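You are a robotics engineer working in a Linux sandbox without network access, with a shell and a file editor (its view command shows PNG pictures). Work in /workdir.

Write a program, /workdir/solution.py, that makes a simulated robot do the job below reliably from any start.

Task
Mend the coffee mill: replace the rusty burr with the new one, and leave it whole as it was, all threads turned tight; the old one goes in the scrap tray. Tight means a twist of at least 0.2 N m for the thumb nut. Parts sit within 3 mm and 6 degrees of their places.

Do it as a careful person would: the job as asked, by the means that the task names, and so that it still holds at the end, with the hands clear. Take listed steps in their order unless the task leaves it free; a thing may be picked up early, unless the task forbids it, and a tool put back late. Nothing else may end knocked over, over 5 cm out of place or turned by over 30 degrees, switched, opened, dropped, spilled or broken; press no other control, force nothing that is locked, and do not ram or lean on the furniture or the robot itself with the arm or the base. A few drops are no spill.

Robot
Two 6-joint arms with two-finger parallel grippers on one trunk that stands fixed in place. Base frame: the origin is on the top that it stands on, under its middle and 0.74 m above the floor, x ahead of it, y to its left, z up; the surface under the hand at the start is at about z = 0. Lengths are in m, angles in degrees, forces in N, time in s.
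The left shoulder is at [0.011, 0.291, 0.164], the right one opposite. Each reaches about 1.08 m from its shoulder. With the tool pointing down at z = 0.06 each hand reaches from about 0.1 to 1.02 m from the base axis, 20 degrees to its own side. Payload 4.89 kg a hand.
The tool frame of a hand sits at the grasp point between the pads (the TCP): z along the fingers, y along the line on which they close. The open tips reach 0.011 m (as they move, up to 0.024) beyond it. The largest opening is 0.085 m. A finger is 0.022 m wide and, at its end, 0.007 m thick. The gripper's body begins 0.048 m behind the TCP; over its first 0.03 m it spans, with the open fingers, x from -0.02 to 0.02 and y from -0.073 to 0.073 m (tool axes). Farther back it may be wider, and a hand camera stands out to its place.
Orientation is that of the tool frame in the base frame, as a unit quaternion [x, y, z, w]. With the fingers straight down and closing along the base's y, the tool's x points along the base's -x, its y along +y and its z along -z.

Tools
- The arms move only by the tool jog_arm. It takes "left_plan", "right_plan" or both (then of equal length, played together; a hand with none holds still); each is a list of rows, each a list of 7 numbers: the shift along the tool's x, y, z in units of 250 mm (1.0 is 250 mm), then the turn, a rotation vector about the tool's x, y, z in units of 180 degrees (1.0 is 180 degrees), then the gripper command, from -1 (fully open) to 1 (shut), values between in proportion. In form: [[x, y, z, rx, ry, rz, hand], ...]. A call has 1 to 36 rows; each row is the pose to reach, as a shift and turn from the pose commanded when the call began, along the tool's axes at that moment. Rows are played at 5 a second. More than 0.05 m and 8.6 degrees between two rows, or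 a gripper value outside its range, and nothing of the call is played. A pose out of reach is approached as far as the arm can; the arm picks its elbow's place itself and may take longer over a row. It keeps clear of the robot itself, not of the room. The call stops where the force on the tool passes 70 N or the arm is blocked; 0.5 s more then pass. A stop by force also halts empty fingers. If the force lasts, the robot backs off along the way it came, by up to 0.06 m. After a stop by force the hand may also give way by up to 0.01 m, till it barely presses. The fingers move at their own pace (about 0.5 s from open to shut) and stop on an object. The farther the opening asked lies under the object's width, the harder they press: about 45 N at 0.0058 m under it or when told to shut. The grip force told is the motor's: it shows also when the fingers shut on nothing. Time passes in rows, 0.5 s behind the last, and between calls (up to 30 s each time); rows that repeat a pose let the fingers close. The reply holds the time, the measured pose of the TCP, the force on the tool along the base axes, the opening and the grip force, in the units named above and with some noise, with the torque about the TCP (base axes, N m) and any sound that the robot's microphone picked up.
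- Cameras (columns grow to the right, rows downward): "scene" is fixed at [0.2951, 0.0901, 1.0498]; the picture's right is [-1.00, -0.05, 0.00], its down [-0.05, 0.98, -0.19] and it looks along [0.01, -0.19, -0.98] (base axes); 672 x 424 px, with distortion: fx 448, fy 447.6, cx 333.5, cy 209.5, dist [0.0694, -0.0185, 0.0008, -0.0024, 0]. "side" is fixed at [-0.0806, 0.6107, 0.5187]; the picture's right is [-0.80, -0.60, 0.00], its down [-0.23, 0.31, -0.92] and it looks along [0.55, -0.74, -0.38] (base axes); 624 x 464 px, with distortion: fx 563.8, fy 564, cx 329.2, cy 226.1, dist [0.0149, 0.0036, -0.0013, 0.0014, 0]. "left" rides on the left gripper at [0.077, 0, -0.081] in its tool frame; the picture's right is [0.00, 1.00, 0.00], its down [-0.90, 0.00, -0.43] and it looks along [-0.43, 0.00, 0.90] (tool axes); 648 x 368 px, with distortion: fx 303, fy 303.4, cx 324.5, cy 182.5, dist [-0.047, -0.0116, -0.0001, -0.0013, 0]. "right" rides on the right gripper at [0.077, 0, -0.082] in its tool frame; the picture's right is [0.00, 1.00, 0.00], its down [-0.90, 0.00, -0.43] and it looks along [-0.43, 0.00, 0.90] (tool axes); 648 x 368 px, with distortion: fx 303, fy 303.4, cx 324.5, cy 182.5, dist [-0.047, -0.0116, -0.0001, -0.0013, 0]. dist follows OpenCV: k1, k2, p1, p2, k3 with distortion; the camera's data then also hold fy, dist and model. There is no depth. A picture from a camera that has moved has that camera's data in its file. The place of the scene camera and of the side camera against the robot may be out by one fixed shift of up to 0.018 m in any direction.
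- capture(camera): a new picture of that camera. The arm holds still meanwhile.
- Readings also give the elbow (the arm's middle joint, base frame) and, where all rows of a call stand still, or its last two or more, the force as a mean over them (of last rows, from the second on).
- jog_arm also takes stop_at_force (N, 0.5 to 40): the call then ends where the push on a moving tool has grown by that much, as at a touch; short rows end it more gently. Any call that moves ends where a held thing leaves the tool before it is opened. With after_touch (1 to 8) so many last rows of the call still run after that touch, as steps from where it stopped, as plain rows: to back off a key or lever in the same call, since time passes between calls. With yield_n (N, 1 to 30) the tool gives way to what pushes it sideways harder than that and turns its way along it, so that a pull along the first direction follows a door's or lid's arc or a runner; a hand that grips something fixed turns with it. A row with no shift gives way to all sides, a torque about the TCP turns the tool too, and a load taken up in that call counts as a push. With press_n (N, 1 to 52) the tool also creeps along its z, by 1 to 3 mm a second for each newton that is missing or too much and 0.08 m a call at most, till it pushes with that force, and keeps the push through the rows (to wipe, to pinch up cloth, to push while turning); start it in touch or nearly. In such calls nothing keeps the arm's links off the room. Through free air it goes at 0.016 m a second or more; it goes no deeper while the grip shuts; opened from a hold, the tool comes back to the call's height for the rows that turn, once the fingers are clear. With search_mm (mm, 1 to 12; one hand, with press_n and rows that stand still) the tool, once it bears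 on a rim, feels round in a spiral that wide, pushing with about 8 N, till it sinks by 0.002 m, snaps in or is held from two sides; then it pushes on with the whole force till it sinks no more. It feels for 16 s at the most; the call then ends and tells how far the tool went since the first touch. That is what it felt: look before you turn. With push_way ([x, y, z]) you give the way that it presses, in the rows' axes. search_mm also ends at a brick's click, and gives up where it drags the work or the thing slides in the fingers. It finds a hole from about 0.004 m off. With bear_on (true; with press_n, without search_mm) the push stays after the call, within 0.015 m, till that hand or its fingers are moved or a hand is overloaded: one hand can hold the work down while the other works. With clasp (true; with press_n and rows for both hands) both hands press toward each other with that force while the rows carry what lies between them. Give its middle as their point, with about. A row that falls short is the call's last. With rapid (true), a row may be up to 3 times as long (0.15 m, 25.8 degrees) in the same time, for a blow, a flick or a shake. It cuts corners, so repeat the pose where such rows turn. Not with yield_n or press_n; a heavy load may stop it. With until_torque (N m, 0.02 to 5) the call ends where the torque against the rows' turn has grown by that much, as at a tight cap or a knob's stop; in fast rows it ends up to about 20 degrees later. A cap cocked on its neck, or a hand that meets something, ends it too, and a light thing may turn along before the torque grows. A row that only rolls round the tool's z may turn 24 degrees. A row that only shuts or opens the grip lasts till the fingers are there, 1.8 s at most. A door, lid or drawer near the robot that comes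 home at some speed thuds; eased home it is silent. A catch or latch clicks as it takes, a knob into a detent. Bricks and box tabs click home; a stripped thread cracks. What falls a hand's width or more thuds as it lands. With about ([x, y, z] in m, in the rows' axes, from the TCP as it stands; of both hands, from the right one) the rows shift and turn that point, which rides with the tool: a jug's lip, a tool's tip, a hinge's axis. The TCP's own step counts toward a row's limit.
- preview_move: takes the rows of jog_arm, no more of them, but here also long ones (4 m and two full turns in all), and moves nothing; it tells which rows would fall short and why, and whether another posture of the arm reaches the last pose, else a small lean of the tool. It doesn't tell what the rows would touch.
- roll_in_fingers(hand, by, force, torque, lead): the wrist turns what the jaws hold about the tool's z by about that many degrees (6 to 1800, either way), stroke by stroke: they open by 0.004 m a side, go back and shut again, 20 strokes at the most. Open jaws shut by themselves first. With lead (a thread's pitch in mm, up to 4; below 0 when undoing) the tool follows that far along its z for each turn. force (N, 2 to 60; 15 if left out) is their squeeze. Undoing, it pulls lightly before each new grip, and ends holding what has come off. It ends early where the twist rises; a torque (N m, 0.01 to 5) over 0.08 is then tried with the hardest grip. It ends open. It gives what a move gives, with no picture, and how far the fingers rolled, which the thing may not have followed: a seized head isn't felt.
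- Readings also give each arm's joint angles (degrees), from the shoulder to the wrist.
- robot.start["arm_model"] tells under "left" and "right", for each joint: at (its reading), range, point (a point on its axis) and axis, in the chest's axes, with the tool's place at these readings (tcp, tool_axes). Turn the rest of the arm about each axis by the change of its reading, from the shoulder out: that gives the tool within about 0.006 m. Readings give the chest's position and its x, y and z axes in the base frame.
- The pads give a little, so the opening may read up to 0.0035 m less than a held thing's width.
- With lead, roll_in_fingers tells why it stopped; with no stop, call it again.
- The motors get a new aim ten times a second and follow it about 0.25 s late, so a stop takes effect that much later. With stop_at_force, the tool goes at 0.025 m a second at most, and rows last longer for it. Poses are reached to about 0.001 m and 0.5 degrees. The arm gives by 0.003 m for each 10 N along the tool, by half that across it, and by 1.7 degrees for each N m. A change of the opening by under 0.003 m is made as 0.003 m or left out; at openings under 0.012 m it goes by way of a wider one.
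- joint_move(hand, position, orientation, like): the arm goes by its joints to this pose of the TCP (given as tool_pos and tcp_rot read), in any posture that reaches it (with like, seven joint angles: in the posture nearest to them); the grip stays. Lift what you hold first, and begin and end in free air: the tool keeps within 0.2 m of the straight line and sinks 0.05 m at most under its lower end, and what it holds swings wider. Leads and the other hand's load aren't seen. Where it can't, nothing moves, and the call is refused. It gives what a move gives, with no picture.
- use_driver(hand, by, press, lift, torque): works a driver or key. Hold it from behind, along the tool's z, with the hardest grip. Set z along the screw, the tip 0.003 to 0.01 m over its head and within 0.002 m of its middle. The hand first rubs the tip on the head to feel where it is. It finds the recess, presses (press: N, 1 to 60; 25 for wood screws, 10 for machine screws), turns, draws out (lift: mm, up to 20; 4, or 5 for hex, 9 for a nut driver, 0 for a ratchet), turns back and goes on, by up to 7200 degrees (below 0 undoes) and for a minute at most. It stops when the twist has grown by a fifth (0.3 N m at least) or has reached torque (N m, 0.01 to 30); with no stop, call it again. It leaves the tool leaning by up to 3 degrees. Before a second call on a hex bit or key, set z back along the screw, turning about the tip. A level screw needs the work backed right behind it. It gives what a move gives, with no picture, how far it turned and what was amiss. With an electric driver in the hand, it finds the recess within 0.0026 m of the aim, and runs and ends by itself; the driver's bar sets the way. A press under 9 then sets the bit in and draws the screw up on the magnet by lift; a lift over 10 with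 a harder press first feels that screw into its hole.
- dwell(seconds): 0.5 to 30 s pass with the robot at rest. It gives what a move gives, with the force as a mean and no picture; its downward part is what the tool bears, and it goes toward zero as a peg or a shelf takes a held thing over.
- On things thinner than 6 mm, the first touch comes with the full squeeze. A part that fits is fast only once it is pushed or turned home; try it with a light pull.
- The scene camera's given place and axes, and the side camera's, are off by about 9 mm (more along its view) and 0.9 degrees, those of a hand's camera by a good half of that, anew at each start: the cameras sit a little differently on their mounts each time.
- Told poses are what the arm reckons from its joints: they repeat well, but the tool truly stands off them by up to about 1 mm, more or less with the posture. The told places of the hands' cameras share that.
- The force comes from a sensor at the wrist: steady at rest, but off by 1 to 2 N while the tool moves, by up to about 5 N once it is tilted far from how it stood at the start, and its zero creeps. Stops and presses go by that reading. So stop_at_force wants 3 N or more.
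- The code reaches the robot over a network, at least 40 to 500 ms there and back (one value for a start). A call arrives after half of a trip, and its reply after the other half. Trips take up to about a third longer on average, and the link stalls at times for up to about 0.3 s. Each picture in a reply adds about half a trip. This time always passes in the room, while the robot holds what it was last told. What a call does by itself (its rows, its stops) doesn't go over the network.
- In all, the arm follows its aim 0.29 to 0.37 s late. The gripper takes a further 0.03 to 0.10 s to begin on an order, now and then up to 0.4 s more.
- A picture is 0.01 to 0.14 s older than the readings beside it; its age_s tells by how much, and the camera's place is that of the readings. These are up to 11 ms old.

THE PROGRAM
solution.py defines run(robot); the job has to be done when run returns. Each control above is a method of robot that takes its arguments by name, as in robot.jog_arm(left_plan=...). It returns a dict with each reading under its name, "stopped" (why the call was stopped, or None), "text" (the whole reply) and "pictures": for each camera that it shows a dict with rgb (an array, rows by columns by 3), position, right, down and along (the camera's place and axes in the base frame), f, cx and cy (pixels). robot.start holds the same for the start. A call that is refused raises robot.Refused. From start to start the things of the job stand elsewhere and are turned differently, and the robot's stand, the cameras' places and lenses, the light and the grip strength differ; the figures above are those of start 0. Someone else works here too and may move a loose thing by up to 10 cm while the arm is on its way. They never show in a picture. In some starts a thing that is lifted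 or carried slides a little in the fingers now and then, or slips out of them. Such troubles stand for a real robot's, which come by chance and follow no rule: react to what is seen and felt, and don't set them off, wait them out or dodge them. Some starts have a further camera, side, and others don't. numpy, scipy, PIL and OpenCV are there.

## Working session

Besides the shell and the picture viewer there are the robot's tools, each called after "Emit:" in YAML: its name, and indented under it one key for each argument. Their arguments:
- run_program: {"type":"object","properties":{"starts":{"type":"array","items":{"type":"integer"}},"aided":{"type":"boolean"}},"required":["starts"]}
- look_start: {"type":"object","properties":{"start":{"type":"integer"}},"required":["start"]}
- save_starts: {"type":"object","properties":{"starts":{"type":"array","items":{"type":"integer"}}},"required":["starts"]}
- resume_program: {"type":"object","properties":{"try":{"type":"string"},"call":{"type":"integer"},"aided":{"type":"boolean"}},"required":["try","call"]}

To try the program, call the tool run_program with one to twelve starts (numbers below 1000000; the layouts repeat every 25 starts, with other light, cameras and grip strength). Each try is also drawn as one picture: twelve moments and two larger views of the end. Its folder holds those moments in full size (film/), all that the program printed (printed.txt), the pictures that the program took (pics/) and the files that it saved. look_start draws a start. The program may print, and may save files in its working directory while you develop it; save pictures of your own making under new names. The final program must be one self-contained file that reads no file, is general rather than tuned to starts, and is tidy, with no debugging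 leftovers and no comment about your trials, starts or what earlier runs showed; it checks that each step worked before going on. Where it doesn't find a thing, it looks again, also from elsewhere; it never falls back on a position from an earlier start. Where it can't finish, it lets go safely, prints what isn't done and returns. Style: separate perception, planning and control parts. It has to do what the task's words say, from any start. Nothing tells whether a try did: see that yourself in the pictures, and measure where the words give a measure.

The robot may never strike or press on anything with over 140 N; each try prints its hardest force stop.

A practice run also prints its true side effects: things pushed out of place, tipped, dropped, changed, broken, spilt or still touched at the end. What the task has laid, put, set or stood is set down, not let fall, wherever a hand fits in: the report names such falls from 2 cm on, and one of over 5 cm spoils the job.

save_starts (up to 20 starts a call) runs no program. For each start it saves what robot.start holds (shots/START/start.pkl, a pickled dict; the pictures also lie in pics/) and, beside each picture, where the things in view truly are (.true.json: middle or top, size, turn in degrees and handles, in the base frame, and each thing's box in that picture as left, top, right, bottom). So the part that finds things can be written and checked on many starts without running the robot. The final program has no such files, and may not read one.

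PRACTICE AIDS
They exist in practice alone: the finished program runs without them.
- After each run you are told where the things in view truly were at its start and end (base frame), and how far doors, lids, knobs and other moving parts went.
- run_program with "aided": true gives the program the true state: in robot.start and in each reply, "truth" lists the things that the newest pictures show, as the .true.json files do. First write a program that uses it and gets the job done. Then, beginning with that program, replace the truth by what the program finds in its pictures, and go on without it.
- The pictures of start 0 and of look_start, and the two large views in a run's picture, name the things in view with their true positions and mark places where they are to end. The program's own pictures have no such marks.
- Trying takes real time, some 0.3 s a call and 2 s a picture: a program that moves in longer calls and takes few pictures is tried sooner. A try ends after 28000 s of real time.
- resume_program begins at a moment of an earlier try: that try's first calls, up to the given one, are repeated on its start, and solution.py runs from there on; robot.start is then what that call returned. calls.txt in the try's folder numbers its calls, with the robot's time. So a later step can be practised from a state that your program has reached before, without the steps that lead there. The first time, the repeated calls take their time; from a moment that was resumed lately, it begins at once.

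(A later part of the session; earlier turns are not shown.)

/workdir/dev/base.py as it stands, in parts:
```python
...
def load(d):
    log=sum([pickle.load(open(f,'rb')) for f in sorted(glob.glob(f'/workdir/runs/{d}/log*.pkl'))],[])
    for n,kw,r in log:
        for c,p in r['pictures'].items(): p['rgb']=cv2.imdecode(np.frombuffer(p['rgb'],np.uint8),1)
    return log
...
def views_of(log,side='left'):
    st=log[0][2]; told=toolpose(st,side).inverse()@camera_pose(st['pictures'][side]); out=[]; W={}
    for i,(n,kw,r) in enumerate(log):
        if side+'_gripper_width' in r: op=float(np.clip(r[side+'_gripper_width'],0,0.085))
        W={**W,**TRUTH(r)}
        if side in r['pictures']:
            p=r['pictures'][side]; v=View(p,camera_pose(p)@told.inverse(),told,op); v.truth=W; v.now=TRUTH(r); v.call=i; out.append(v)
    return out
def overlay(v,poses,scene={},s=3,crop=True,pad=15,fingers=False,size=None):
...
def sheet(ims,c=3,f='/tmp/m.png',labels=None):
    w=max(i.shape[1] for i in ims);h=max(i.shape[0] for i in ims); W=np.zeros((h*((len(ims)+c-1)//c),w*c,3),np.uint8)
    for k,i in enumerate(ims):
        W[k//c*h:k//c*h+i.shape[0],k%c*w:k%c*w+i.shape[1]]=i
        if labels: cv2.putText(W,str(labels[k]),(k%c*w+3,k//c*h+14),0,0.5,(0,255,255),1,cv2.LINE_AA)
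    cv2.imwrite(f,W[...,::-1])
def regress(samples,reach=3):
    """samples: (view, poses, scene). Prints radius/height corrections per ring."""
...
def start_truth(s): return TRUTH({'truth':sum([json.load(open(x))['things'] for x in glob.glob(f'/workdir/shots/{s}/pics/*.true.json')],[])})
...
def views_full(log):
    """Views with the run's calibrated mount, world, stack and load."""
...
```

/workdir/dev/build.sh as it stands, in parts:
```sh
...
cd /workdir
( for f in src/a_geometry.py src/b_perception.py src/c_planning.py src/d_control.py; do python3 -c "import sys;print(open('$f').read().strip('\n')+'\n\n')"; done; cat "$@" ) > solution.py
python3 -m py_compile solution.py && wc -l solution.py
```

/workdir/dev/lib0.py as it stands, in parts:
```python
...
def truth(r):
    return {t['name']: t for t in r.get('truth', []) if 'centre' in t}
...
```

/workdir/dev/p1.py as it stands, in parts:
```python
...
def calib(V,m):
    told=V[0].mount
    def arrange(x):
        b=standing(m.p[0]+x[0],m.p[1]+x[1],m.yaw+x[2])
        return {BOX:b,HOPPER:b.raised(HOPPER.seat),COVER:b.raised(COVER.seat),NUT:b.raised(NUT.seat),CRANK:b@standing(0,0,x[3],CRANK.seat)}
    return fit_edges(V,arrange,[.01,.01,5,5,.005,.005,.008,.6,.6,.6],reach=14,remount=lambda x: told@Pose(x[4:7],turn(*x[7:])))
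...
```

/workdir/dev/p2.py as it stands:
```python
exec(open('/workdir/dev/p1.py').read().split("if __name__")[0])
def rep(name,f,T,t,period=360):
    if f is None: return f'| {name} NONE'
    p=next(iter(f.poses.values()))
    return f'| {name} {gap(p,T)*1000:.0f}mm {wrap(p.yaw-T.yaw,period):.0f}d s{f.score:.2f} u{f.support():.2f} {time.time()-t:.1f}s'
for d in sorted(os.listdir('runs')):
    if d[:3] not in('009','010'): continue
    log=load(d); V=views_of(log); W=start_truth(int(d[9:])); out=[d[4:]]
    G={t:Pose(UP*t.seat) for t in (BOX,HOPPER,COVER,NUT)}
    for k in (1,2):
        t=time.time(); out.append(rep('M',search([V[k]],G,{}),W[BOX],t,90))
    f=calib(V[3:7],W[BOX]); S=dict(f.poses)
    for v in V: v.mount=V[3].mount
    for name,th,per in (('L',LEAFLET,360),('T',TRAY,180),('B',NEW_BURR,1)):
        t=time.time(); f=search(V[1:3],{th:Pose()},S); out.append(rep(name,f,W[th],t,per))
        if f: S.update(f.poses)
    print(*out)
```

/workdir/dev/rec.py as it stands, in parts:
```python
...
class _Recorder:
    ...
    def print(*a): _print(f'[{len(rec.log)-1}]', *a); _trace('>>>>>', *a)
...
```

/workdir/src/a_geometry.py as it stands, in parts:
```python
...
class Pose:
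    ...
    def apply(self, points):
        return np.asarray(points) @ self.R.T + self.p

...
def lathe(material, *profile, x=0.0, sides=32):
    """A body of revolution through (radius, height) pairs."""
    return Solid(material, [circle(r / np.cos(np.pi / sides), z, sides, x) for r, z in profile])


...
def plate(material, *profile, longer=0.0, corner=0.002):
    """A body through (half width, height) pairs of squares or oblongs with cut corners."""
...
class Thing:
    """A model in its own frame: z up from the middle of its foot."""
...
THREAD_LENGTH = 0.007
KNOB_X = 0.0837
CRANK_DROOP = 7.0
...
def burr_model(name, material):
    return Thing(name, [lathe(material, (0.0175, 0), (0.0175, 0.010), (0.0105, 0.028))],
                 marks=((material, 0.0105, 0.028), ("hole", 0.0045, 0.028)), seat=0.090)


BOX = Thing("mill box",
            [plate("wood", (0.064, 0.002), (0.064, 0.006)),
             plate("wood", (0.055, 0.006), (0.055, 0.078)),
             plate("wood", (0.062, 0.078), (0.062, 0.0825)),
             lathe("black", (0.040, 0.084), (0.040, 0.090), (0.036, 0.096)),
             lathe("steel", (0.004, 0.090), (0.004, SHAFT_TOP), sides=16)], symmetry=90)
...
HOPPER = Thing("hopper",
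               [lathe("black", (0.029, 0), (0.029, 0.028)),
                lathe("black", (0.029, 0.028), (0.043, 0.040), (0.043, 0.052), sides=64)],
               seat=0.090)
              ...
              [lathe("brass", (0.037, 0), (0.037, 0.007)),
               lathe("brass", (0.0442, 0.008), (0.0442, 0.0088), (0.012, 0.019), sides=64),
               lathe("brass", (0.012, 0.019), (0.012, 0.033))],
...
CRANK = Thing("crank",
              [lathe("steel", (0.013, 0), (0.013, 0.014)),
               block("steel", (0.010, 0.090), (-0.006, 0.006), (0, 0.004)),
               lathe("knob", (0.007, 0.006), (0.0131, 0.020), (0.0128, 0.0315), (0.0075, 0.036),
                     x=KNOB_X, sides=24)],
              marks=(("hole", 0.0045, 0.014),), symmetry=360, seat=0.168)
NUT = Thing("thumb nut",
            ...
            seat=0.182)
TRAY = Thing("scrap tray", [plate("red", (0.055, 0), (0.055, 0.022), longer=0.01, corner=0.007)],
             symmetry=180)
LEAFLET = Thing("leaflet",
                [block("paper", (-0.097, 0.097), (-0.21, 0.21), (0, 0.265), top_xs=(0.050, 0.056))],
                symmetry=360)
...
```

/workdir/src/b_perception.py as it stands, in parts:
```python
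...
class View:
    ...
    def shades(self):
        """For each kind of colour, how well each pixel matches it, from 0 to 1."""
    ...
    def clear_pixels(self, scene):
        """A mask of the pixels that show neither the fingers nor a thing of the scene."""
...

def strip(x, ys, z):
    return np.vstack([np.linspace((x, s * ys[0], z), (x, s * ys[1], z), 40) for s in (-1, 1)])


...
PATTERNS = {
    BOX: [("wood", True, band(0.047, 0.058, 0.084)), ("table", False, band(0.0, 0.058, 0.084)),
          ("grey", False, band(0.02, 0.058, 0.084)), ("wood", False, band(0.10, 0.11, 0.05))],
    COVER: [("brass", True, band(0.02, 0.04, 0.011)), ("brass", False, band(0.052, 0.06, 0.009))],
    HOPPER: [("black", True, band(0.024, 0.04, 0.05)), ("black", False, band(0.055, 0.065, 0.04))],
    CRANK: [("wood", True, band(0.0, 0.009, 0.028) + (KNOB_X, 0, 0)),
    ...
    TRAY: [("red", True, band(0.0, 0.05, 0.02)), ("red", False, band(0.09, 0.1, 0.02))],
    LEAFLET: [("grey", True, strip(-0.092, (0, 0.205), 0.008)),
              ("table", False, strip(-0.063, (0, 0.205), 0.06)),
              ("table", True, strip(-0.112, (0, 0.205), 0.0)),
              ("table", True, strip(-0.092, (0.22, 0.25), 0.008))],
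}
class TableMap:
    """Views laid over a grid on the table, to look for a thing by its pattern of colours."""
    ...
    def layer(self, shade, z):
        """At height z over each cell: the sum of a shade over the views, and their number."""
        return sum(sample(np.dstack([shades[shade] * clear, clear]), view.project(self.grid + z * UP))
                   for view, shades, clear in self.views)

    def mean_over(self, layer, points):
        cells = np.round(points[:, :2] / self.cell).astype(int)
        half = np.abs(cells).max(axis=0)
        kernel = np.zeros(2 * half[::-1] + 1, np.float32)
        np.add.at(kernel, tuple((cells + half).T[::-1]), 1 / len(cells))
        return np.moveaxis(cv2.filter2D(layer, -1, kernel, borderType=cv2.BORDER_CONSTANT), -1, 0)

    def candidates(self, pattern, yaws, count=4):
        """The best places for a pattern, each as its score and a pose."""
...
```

View /tmp/m.png

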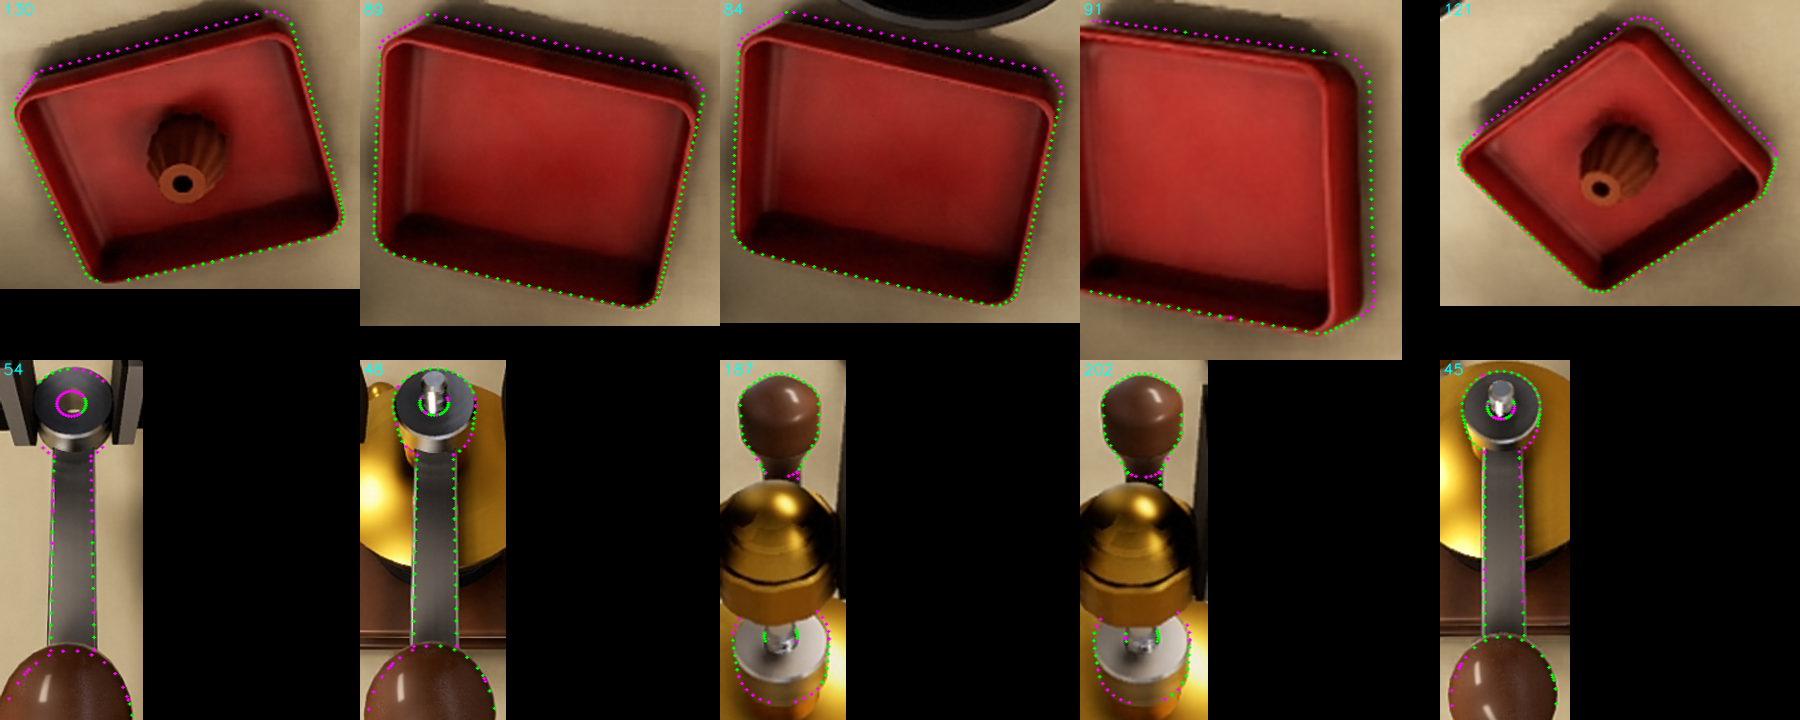

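```bash
cd /workdir && python3 - <<'EOF'
s=open('src/a_geometry.py').read()
s=s.replace('''TRAY = Thing("scrap tray", [plate("red", (0.055, 0), (0.055, 0.022), longer=0.01, corner=0.007)],
             symmetry=180)''','''TRAY = Thing("scrap tray",
             [plate("red", (0.0505, 0), (0.0545, 0.022), longer=0.01, corner=0.007)], symmetry=180)''')
s=s.replace('lathe("steel", (0.013, 0), (0.013, 0.014))','lathe("steel", (0.012, 0), (0.012, 0.014))').replace('("hole", 0.0045, 0.014)','("hole", 0.0043, 0.014)').replace('(0, 0.004)),\n               lathe("knob"','(0.001, 0.004)),\n               lathe("knob"')
s=s.replace('KNOB_X = 0.0837','KNOB_X = 0.0835').replace('("hole", 0.0045, 0.028)','("hole", 0.0044, 0.028)').replace('(0.0442, 0.008), (0.0442, 0.0088)','(0.0442, 0.008), (0.0442, 0.0092)')
s=s.replace('(0.029, 0), (0.029, 0.028)','(0.028, 0), (0.028, 0.028)').replace('(0.029, 0.028), (0.043, 0.040)','(0.028, 0.028), (0.043, 0.041)')
open('src/a_geometry.py','w').write(s)
EOF
cat > /tmp/a.py <<'EOF'
exec(open('/workdir/dev/base.py').read())
log=load('011_start2')
V=views_full(log)
S=[(v,{TRAY:v.truth[TRAY]},{**v.world,**v.load}) for v in V.values() if v.call>12]
regress(S)
EOF
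python3 /tmp/a.py | cut -c1-150; python3 dev/p2.py | cut -d'|' -f1,4-; cat dev/p1.py
```

```text
('scrap tray', 'ring', 0.0, 0.0505, False) 228 dr,dz,dx mm [-0.53  0.03  0.  ] mad px 0.50
('scrap tray', 'ring', 0.0, 0.0605, False) 389 dr,dz,dx mm [2.69 2.01 0.  ] mad px 0.69
('scrap tray', 'ring', 0.0, 0.0735, False) 65 dr,dz,dx mm [3.17 2.3  0.  ] mad px 0.79
('scrap tray', 'ring', 0.022, 0.0545, False) 522 dr,dz,dx mm [0.55 0.76 0.  ] mad px 0.33
('scrap tray', 'ring', 0.022, 0.0645, False) 400 dr,dz,dx mm [ 1.48 -1.68  0.  ] mad px 0.50
('scrap tray', 'ring', 0.022, 0.0792, False) 110 dr,dz,dx mm [ 1.41 -1.23  0.  ] mad px 0.63
('scrap tray', 'side', 0.006, 0.076, False) 29 dr,dz,dx mm [ 1.7 -0.4  0. ] mad px 0.47
('scrap tray', 'side', 0.012, 0.077, False) 28 dr,dz,dx mm [ 0.92 -0.19  0.  ] mad px 1.00
('scrap tray', 'side', 0.018000000000000002, 0.079, False) 32 dr,dz,dx mm [ 1.19 -0.22  0.  ] mad px 1.27
start0 | L 111mm -0d s0.65 u0.85 0.7s | T 1mm -0d s0.91 u0.92 0.2s | B 1mm 0d s0.81 u0.64 0.3s
start1 | L 113mm -0d s0.57 u0.96 0.7s | T 1mm -0d s0.92 u0.95 0.2s | B 0mm 0d s0.68 u0.77 0.2s
start2 | L 4mm -0d s0.53 u0.80 0.7s | T 1mm 0d s0.89 u0.94 0.2s | B 1mm 0d s0.78 u0.74 0.2s
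start3 | L 2mm 1d s0.61 u0.75 0.7s | T 1mm 0d s0.90 u0.85 0.2s | B 8mm 0d s0.23 u0.34 0.2s
start10 | L 3mm -0d s0.62 u0.76 0.7s | T 2mm -0d s0.90 u0.83 0.2s | B 1mm -0d s0.55 u0.55 0.2s
start11 | L 111mm 0d s0.60 u0.69 0.7s | T 0mm 0d s0.92 u0.94 0.2s | B 1mm 0d s0.63 u0.80 0.2s
start12 | L 6mm -0d s0.61 u0.77 0.7s | T 1mm -0d s0.92 u0.96 0.2s | B 0mm 0d s0.73 u0.78 0.2s
start13 | L 2mm -0d s0.63 u0.89 0.7s | T 2mm -0d s0.91 u0.93 0.2s | B 3mm -0d s0.70 u0.83 0.2s
start14 | L 1mm 0d s0.61 u0.72 0.7s | T 3mm 0d s0.92 u0.85 0.2s | B 2mm -0d s0.43 u0.64 0.2s
start16 | L 3mm 0d s0.63 u0.83 0.7s | T 2mm 0d s0.91 u0.92 0.2s | B 1mm 0d s0.70 u0.75 0.2s
start4 | L 1mm -1d s0.67 u0.77 0.7s | T 1mm -0d s0.92 u0.91 0.2s | B 2mm 0d s0.65 u0.69 0.2s
start5 | L 4mm 0d s0.64 u0.77 0.7s | T 1mm -0d s0.92 u0.97 0.2s | B 2mm 0d s0.72 u0.78 0.2s
start6 | L 4mm 0d s0.57 u0.54 0.7s | T 2mm -0d s0.92 u0.98 0.2s | B 1mm 0d s0.61 u0.51 0.2s
start7 | L 1mm 0d s0.67 u0.93 0.7s | T 2mm -0d s0.92 u0.83 0.2s | B 3mm 0d s0.67 u0.74 0.2s
start8 | L 3mm 0d s0.61 u0.73 0.7s | T 1mm 0d s0.92 u0.90 0.2s | B 1mm 0d s0.61 u0.93 0.2s
start9 | L 3mm -1d s0.70 u0.89 0.7s | T 2mm -0d s0.91 u0.97 0.2s | B 3mm 0d s0.80 u0.69 0.2s
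exec(open('/workdir/dev/base.py').read())
def calib(V,m):
    told=V[0].mount
    def arrange(x):
        b=standing(m.p[0]+x[0],m.p[1]+x[1],m.yaw+x[2])
        return {BOX:b,HOPPER:b.raised(HOPPER.seat),COVER:b.raised(COVER.seat),NUT:b.raised(NUT.seat),CRANK:b@standing(0,0,x[3],CRANK.seat)}
    return fit_edges(V,arrange,[.01,.01,5,5,.005,.005,.008,.6,.6,.6],reach=14,remount=lambda x: told@Pose(x[4:7],turn(*x[7:])))
if __name__=='__main__':
  ims=[];S=[]
  for d in sorted(os.listdir('runs')):
    if d[:3] not in('009','010'): continue
    log=load(d); V=views_of(log); m=V[-1].truth[BOX]; t=time.time()
    f=calib(V[3:7],m); print(d,np.round(f.values*[1e3,1e3,1,1,1e3,1e3,1e3,1,1,1],2),[f'{f.support(t):.2f}' for t in f.poses],f'{time.time()-t:.2f}')
    S+=[(v,f.poses,{}) for v in V[3:7]]
    if d=='009_start0': ims=[overlay(v,f.poses,size=760) for v in V[3:7]]
  sheet(ims,2); regress(S,4)
```

```bash
cd /workdir && python3 - <<'EOF'
s=open('src/a_geometry.py').read()
s=s.replace('(0.0505, 0), (0.0545, 0.022)','(0.051, 0), (0.0552, 0.022)')
open('src/a_geometry.py','w').write(s)
EOF
cat > /tmp/a.py <<'EOF'
exec(open('/workdir/dev/p1.py').read().split("if __name__")[0])
ims=[]
for d in ('009_start0','009_start1','010_start11'):
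    log=load(d); V=views_of(log); W=start_truth(int(d[9:]))
    f=calib(V[3:7],W[BOX]); S=dict(f.poses)
    for v in V: v.mount=V[3].mount
    print(d,W[LEAFLET].p,W[LEAFLET].yaw,[(round(s,2),p.p[:2]) for s,p in TableMap(V[1:3],S,0.005).candidates(PATTERNS[LEAFLET],range(-60,61,3))])
    ims+=[overlay(v,{LEAFLET:W[LEAFLET]},S,s=1,crop=False) for v in V[1:3]]
sheet(ims,2)
EOF
python3 /tmp/a.py
```

```text
009_start0 [ 0.611  -0.25    0.0005] -7.0 [(np.float64(0.65), array([ 0.605, -0.37 ])), (np.float64(0.64), array([ 0.61, -0.26])), (np.float64(0.4), array([ 0.63 , -0.535])), (np.float64(0.26), array([0.885, 0.155]))]
009_start1 [ 0.687  -0.252   0.0005] 6.000000000000001 [(np.float64(0.65), array([ 0.685, -0.255])), (np.float64(0.59), array([ 0.72, -0.45])), (np.float64(0.57), array([ 0.7  , -0.355])), (np.float64(0.34), array([0.225, 0.58 ]))]
010_start11 [ 0.48   -0.18    0.0005] 9.0 [(np.float64(0.6), array([ 0.5 , -0.28])), (np.float64(0.54), array([ 0.525, -0.375])), (np.float64(0.52), array([ 0.485, -0.185])), (np.float64(0.32), array([0.835, 0.22 ]))]
```

View /tmp/m.png

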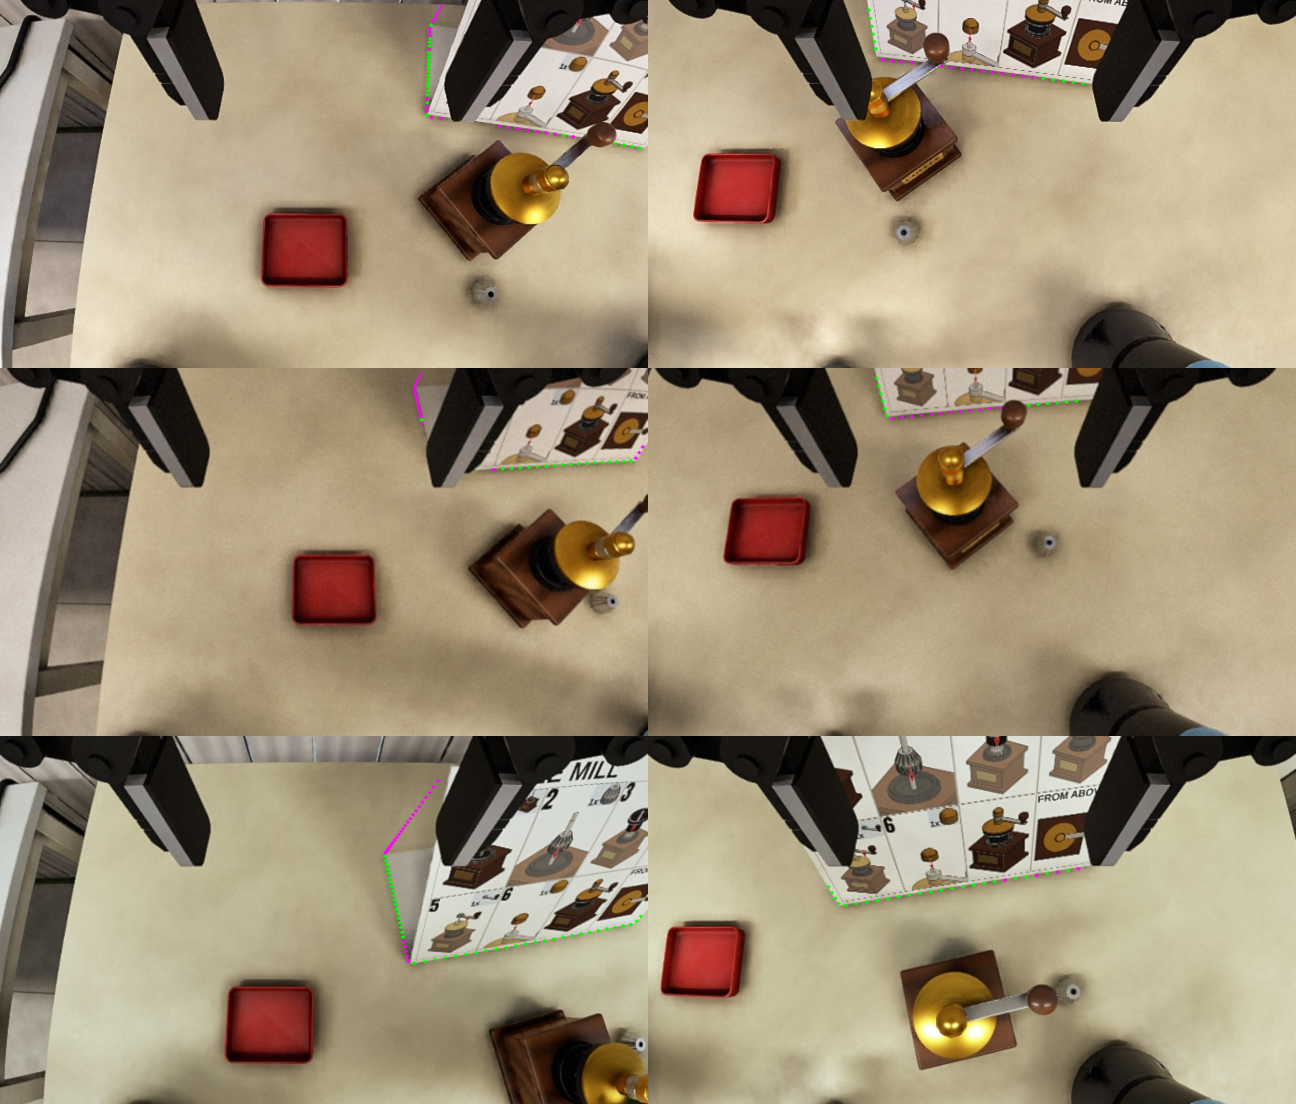

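```bash
cd /workdir && python3 - <<'EOF'
s=open('src/b_perception.py').read()
s=s.replace('''def strip(x, ys, z):
    return np.vstack([np.linspace((x, s * ys[0], z), (x, s * ys[1], z), 40) for s in (-1, 1)])
''','''def strip(x, ys, z):
    return np.linspace((x, ys[0], z), (x, ys[1], z), 80)
''')
s=s.replace('''    LEAFLET: [("grey", True, strip(-0.092, (0, 0.205), 0.008)),
              ("table", False, strip(-0.063, (0, 0.205), 0.06)),
              ("table", True, strip(-0.112, (0, 0.205), 0.0)),
              ("table", True, strip(-0.092, (0.22, 0.25), 0.008))],''','''    LEAFLET: [("grey", True, strip(-0.092, (-0.205, 0.205), 0.008)),
              ("table", False, strip(-0.063, (-0.205, 0.205), 0.06)),
              ("table", True, strip(-0.112, (-0.205, 0.205), 0.0)),
              ("grey", False, strip(-0.092, (0.22, 0.32), 0.008)),
              ("grey", False, strip(-0.092, (-0.32, -0.22), 0.008))],''')
open('src/b_perception.py','w').write(s)
EOF
python3 dev/p2.py | cut -d'|' -f1,4 | tr '\n' ';'; echo; sed -i 's/f=search(V\[1:3\],{th/f=search(V[1:7],{th/' dev/p2.py;  python3 dev/p2.py | cut -d'|' -f1,4-
```

```text
start0 | L 111mm -0d s0.49 u0.85 0.8s ;start1 | L 4mm -1d s0.51 u0.81 0.8s ;start2 | L 4mm -0d s0.50 u0.80 0.9s ;start3 | L 2mm 1d s0.46 u0.75 0.9s ;start10 | L 3mm -0d s0.43 u0.76 0.9s ;start11 | L 111mm 0d s0.43 u0.70 0.8s ;start12 | L 11mm 1d s0.57 u0.66 0.8s ;start13 | L 2mm -0d s0.35 u0.89 0.9s ;start14 | L 45mm 0d s0.47 u0.42 0.9s ;start16 | L 3mm 0d s0.51 u0.83 0.9s ;start4 | L 1mm -1d s0.45 u0.77 0.9s ;start5 | L 3mm 1d s0.60 u0.77 0.8s ;start6 | L 4mm 0d s0.38 u0.55 0.9s ;start7 | L 1mm 0d s0.64 u0.93 0.9s ;start8 | L 3mm 0d s0.56 u0.73 0.8s ;start9 | L 2mm -1d s0.60 u0.91 0.9s ;
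start0 | L 3mm -1d s0.49 u0.82 1.1s | T 1mm 0d s0.94 u0.96 0.6s | B 1mm 0d s0.77 u0.73 0.8s
start1 | L 4mm -0d s0.72 u0.85 0.9s | T 0mm -0d s0.95 u0.99 0.5s | B 0mm 0d s0.79 u0.78 0.6s
start2 | L 3mm 0d s0.62 u0.76 1.0s | T 2mm 0d s0.93 u0.96 0.5s | B 1mm -0d s0.85 u0.82 0.6s
start3 | L 2mm 1d s0.60 u0.59 1.1s | T 0mm 0d s0.94 u0.97 0.5s | B 2mm -0d s0.59 u0.68 0.7s
start10 | L 5mm 0d s0.52 u0.71 1.0s | T 2mm -0d s0.91 u0.76 0.3s | B 1mm -0d s0.67 u0.70 0.7s
start11 | L 5mm 0d s0.63 u0.59 1.0s | T 0mm 0d s0.94 u0.98 0.4s | B 1mm -0d s0.75 u0.75 0.6s
start12 | L 3mm 0d s0.70 u0.81 0.9s | T 1mm -0d s0.94 u0.96 0.6s | B 1mm 0d s0.73 u0.84 0.7s
start13 | L 4mm -1d s0.39 u0.73 1.0s | T 1mm -0d s0.94 u0.95 0.5s | B 2mm -0d s0.72 u0.72 0.6s
start14 | L 26mm 0d s0.58 u0.55 0.9s | T 4mm -0d s0.95 u0.94 0.5s | B 2mm -0d s0.60 u0.74 0.6s
start16 | L 3mm 0d s0.72 u0.86 0.9s | T 2mm 0d s0.95 u0.97 0.5s | B 1mm 0d s0.77 u0.77 0.6s
start4 | L 3mm -0d s0.58 u0.61 1.0s | T 1mm -0d s0.94 u0.98 0.4s | B 2mm 0d s0.74 u0.74 0.6s
start5 | L 3mm 0d s0.73 u0.80 1.0s | T 1mm 0d s0.94 u0.96 0.7s | B 2mm 0d s0.74 u0.76 0.6s
start6 | L 65mm 0d s0.52 u0.40 1.0s | T 2mm -0d s0.95 u0.98 0.5s | B 1mm 0d s0.72 u0.67 0.6s
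start7 | L 3mm 0d s0.80 u0.85 0.9s | T 2mm -0d s0.96 u0.89 0.4s | B 3mm 0d s0.67 u0.74 0.6s
start8 | L 5mm 0d s0.66 u0.63 0.9s | T 1mm -0d s0.94 u0.97 0.4s | B 1mm 0d s0.74 u0.82 0.6s
start9 | L 5mm -1d s0.72 u0.82 1.0s | T 1mm 0d s0.92 u0.93 0.6s | B 2mm 0d s0.81 u0.80 0.6s
```

```bash
cd /workdir && cat > /tmp/a.py <<'EOF'
exec(open('/workdir/dev/p1.py').read().split("if __name__")[0])
ims=[]
for d in ('010_start6','010_start14'):
    log=load(d); V=views_of(log); W=start_truth(int(d[9:]))
    f=calib(V[3:7],W[BOX]); S=dict(f.poses)
    for v in V: v.mount=V[3].mount
    print(d,W[LEAFLET].p,W[LEAFLET].yaw,[(round(s,2),p.p[:2]) for s,p in TableMap(V[1:7],S,0.005).candidates(PATTERNS[LEAFLET],range(-60,61,3))])
    for v in V[1:5]:
        ims+=[overlay(v,{LEAFLET:W[LEAFLET]},S,s=0.7,crop=False)]
    for v in V[1:5]:
        sh=v.shades(); ims+=[cv2.resize((np.dstack([sh['grey'],sh['table'],1-v.clear_pixels(S)])*255).astype(np.uint8),None,fx=.7,fy=.7)[::-1,::-1]]
sheet(ims,4)
EOF
python3 /tmp/a.py
```

```text
010_start6 [ 0.526  -0.069   0.0005] 9.0 [(np.float64(0.52), array([ 0.54 , -0.135])), (np.float64(0.33), array([ 0.56 , -0.005])), (np.float64(0.19), array([0.29, 0.5 ])), (np.float64(0.18), array([0.575, 0.14 ]))]
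010_start14 [ 0.561  -0.102   0.0005] 12.0 [(np.float64(0.58), array([ 0.57, -0.14])), (np.float64(0.34), array([ 0.59 , -0.025])), (np.float64(0.23), array([0.22, 0.02])), (np.float64(0.23), array([0.31, 0.31]))]
```

View /tmp/m.png

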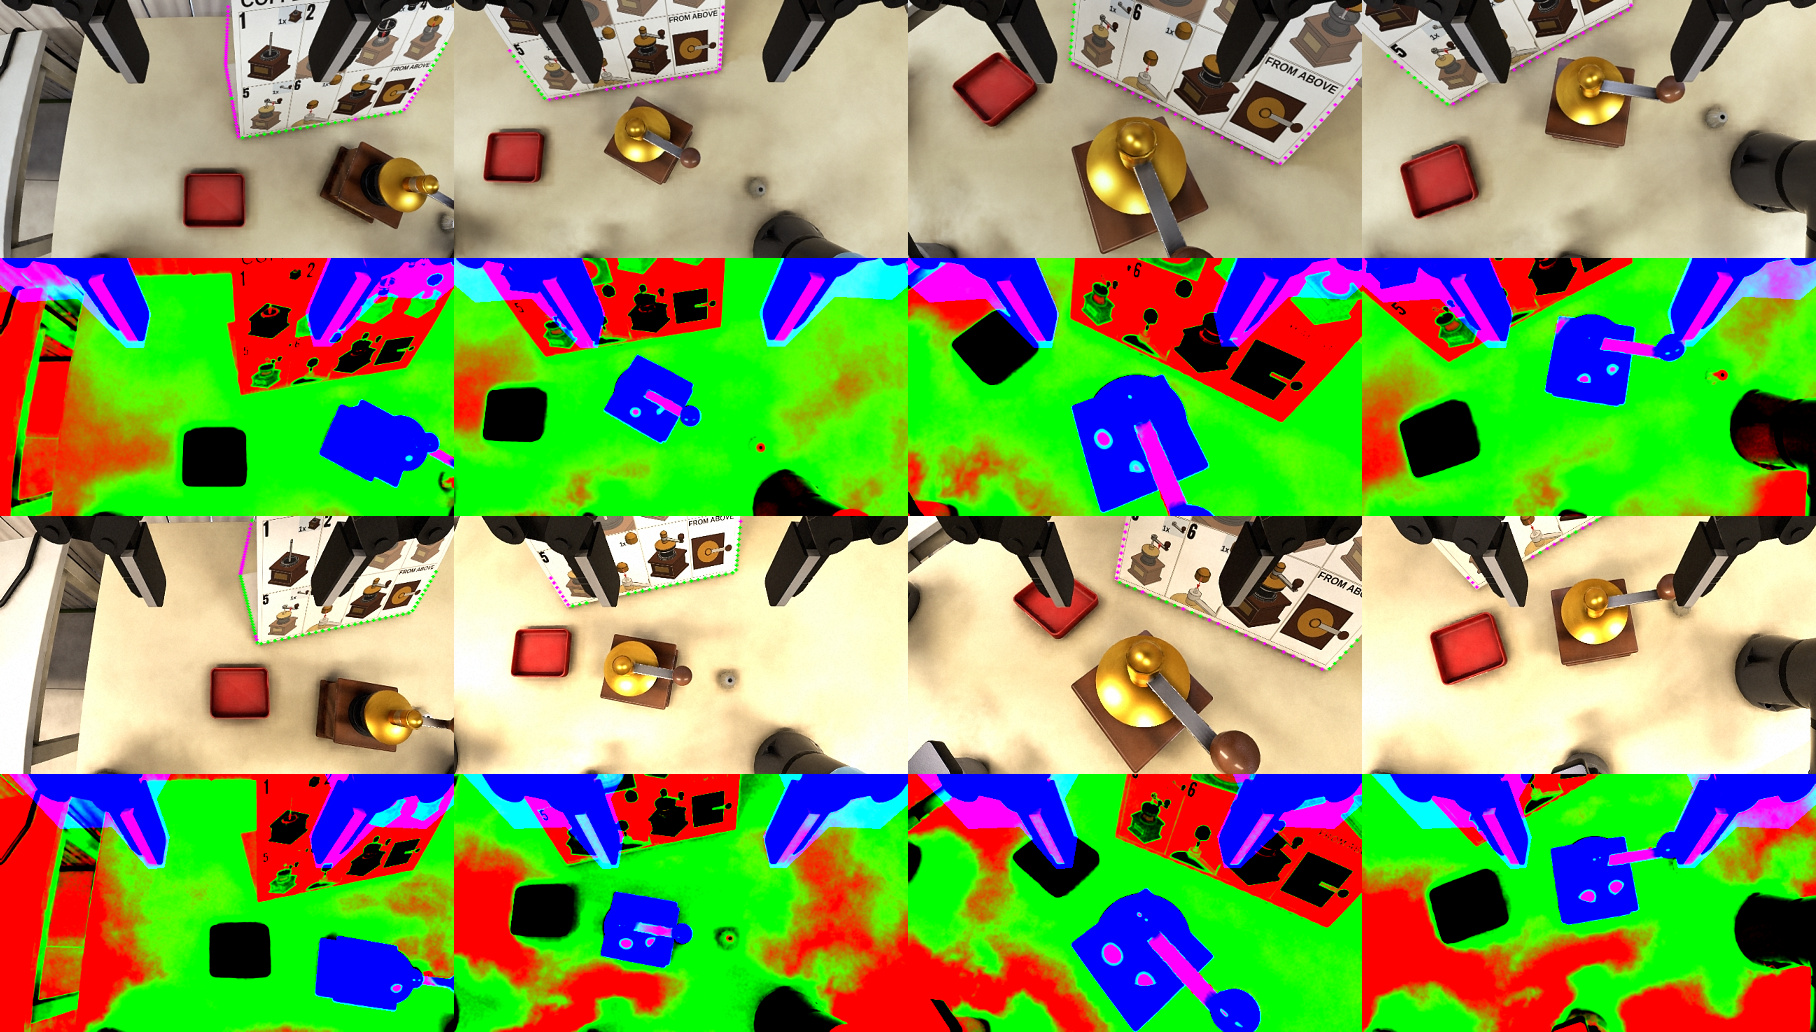

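```bash
cd /workdir && cat > /tmp/a.py <<'EOF'
exec(open('/workdir/dev/p1.py').read().split("if __name__")[0])
for d in ('010_start6','010_start14'):
    log=load(d); V=views_of(log); W=start_truth(int(d[9:]))
    f=calib(V[3:7],W[BOX]); S=dict(f.poses)
    for v in V: v.mount=V[3].mount
    M=TableMap(V[1:7],S,0.005); P=W[LEAFLET]
    for dx,dy in ((0,0),(0.005,0),(0.005,-0.03),(0.005,-0.065)):
      p=P.apply([dx,dy,0]); cell=(int(round((p[1]+0.7)/0.005)),int(round((p[0]+0.1)/0.005))); o=[]
      for shade,w,pts in PATTERNS[LEAFLET]:
        t,s=M.mean_over(M.layer(shade,pts[0,2]),pts@P.R.T); o.append(f'{shade} {w} {t[cell]:.2f}/{s[cell]:.2f}')
      print(d,dx,dy,o)
EOF
python3 /tmp/a.py
```

```text
010_start6 0 0 ['grey True 4.16/4.73', 'table False 0.39/4.01', 'table True 4.95/4.96', 'grey False 1.24/3.20', 'grey False 0.40/4.98']
010_start6 0.005 0 ['grey True 3.65/4.58', 'table False 0.33/3.95', 'table True 4.94/4.94', 'grey False 1.24/3.30', 'grey False 0.24/4.55']
010_start6 0.005 -0.03 ['grey True 3.49/4.60', 'table False 0.53/3.95', 'table True 5.07/5.07', 'grey False 1.66/3.60', 'grey False 0.15/4.47']
010_start6 0.005 -0.065 ['grey True 3.23/4.65', 'table False 0.73/3.96', 'table True 5.22/5.22', 'grey False 2.45/3.90', 'grey False 0.08/3.79']
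010_start14 0 0 ['grey True 3.43/4.33', 'table False 0.47/3.34', 'table True 4.48/4.51', 'grey False 0.64/4.00', 'grey False 0.12/2.93']
010_start14 0.005 0 ['grey True 3.21/4.26', 'table False 0.15/3.22', 'table True 4.39/4.47', 'grey False 0.58/4.00', 'grey False 0.12/2.91']
010_start14 0.005 -0.03 ['grey True 3.04/4.32', 'table False 0.31/3.21', 'table True 4.46/4.52', 'grey False 1.13/3.98', 'grey False 0.04/1.97']
010_start14 0.005 -0.065 ['grey True 2.82/4.32', 'table False 0.34/3.09', 'table True 4.46/4.53', 'grey False 1.90/3.73', 'grey False 0.01/0.89']
```

```bash
cd /workdir && python3 - <<'EOF'
s=open('src/b_perception.py').read()
s=s.replace('''              ("table", False, strip(-0.063, (-0.205, 0.205), 0.06)),
              ("table", True, strip(-0.112, (-0.205, 0.205), 0.0)),
              ("grey", False, strip(-0.092, (0.22, 0.32), 0.008)),
              ("grey", False, strip(-0.092, (-0.32, -0.22), 0.008))],''','''              ("table", True, strip(-0.112, (-0.205, 0.205), 0.0)),
              *[("table", False, strip(-0.063, (0.12 * s, 0.205 * s), 0.06)) for s in (-1, 1)],
              *[("table", True, strip(-0.063, (0.22 * s, 0.26 * s), 0.06)) for s in (-1, 1)]],''')
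open('src/b_perception.py','w').write(s)
EOF
python3 dev/p2.py | cut -d'|' -f1,4 | tr '\n' ';'; echo; sed 's/f=search(V\[1:7\],{th/f=search(V[1:3],{th/' dev/p2.py > /tmp/p2.py;  python3 /tmp/p2.py | cut -d'|' -f1,4 | tr '\n' ';'
```

```text
start0 | L 3mm -1d s0.49 u0.82 1.1s ;start1 | L NONE ;start2 | L NONE ;start3 | L 6mm 0d s0.53 u0.45 1.0s ;start10 | L 5mm 0d s0.54 u0.71 1.0s ;start11 | L 89mm 0d s0.11 u0.45 1.1s ;start12 | L 3mm 0d s0.47 u0.81 1.2s ;start13 | L 3mm -1d s0.45 u0.73 1.1s ;start14 | L 2mm 0d s0.51 u0.76 1.1s ;start16 | L 3mm 0d s0.49 u0.86 1.0s ;start4 | L NONE ;start5 | L 17mm -4d s0.44 u0.48 1.0s ;start6 | L 6mm 0d s0.52 u0.63 1.0s ;start7 | L 3mm 0d s0.54 u0.85 1.0s ;start8 | L 5mm 0d s0.49 u0.64 1.0s ;start9 | L 5mm -1d s0.54 u0.82 1.0s ;
start0 | L 89mm -1d s0.15 u0.88 1.0s ;start1 | L NONE ;start2 | L NONE ;start3 | L 2mm 1d s0.40 u0.75 1.0s ;start10 | L 3mm -0d s0.47 u0.76 1.0s ;start11 | L 112mm 0d s0.16 u0.69 1.0s ;start12 | L 6mm -0d s0.41 u0.77 1.0s ;start13 | L 2mm -0d s0.37 u0.89 1.0s ;start14 | L 1mm 0d s0.47 u0.72 1.1s ;start16 | L 3mm 0d s0.29 u0.83 1.0s ;start4 | L 172mm 0d s0.08 u0.37 1.1s ;start5 | L 19mm -4d s0.37 u0.70 1.1s ;start6 | L 4mm 0d s0.43 u0.55 1.0s ;start7 | L 1mm 0d s0.47 u0.93 1.0s ;start8 | L 3mm 0d s0.41 u0.73 1.0s ;start9 | L 3mm -1d s0.45 u0.88 1.0s ;
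```

```bash
cd /workdir && python3 - <<'EOF'
s=open('src/b_perception.py').read()
s=s.replace('''def strip(x, ys, z):
    return np.linspace((x, ys[0], z), (x, ys[1], z), 80)
''','''def strips(x, ys, z):
    return np.vstack([np.linspace((x, s * ys[0], z), (x, s * ys[1], z), 40) for s in (-1, 1)])
''')
a=s.index('    LEAFLET: [("grey"'); b=s.index('}\n',a)
s=s[:a]+'''    LEAFLET: [("grey", True, strips(-0.092, (0, 0.205), 0.008)),
              ("table", False, strips(-0.063, (0.14, 0.205), 0.06)),
              ("table", True, strips(-0.112, (0, 0.205), 0.0)),
              ("grey", False, strips(-0.080, (0.22, 0.26), 0.03))],
'''+s[b:]
open('src/b_perception.py','w').write(s)
EOF
python3 dev/p2.py | cut -d'|' -f1,4 | tr '\n' ';'; echo; python3 /tmp/p2.py | cut -d'|' -f1,4 | tr '\n' ';'
```

```text
start0 | L 3mm -1d s0.64 u0.82 0.9s ;start1 | L 4mm -0d s0.67 u0.85 0.9s ;start2 | L 3mm 0d s0.60 u0.76 0.9s ;start3 | L 2mm 1d s0.63 u0.58 0.9s ;start10 | L 5mm 0d s0.67 u0.71 0.8s ;start11 | L 5mm 0d s0.62 u0.59 0.9s ;start12 | L 3mm 0d s0.60 u0.81 0.9s ;start13 | L 3mm -1d s0.59 u0.73 0.9s ;start14 | L 2mm 0d s0.62 u0.76 0.8s ;start16 | L 3mm 0d s0.73 u0.86 0.8s ;start4 | L 3mm -0d s0.61 u0.61 0.8s ;start5 | L 3mm 0d s0.73 u0.80 0.8s ;start6 | L 6mm 0d s0.58 u0.64 0.9s ;start7 | L 3mm 0d s0.71 u0.85 0.9s ;start8 | L 5mm 0d s0.64 u0.64 0.9s ;start9 | L 5mm -1d s0.79 u0.82 0.8s ;
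start0 | L 89mm -1d s0.61 u0.86 0.7s ;start1 | L 89mm -1d s0.66 u0.88 0.7s ;start2 | L 4mm -0d s0.47 u0.81 0.8s ;start3 | L 2mm 1d s0.53 u0.75 0.8s ;start10 | L 3mm -0d s0.58 u0.76 0.7s ;start11 | L 2mm 0d s0.57 u0.69 0.7s ;start12 | L 6mm -0d s0.61 u0.77 0.7s ;start13 | L 2mm -0d s0.52 u0.89 0.7s ;start14 | L 1mm 0d s0.59 u0.72 0.7s ;start16 | L 3mm 0d s0.56 u0.83 0.8s ;start4 | L 1mm -1d s0.52 u0.78 0.8s ;start5 | L 4mm 0d s0.58 u0.77 0.7s ;start6 | L 4mm 0d s0.54 u0.55 0.8s ;start7 | L 1mm 0d s0.64 u0.93 0.7s ;start8 | L 3mm 0d s0.57 u0.73 0.8s ;start9 | L 3mm -1d s0.67 u0.89 0.7s ;
```

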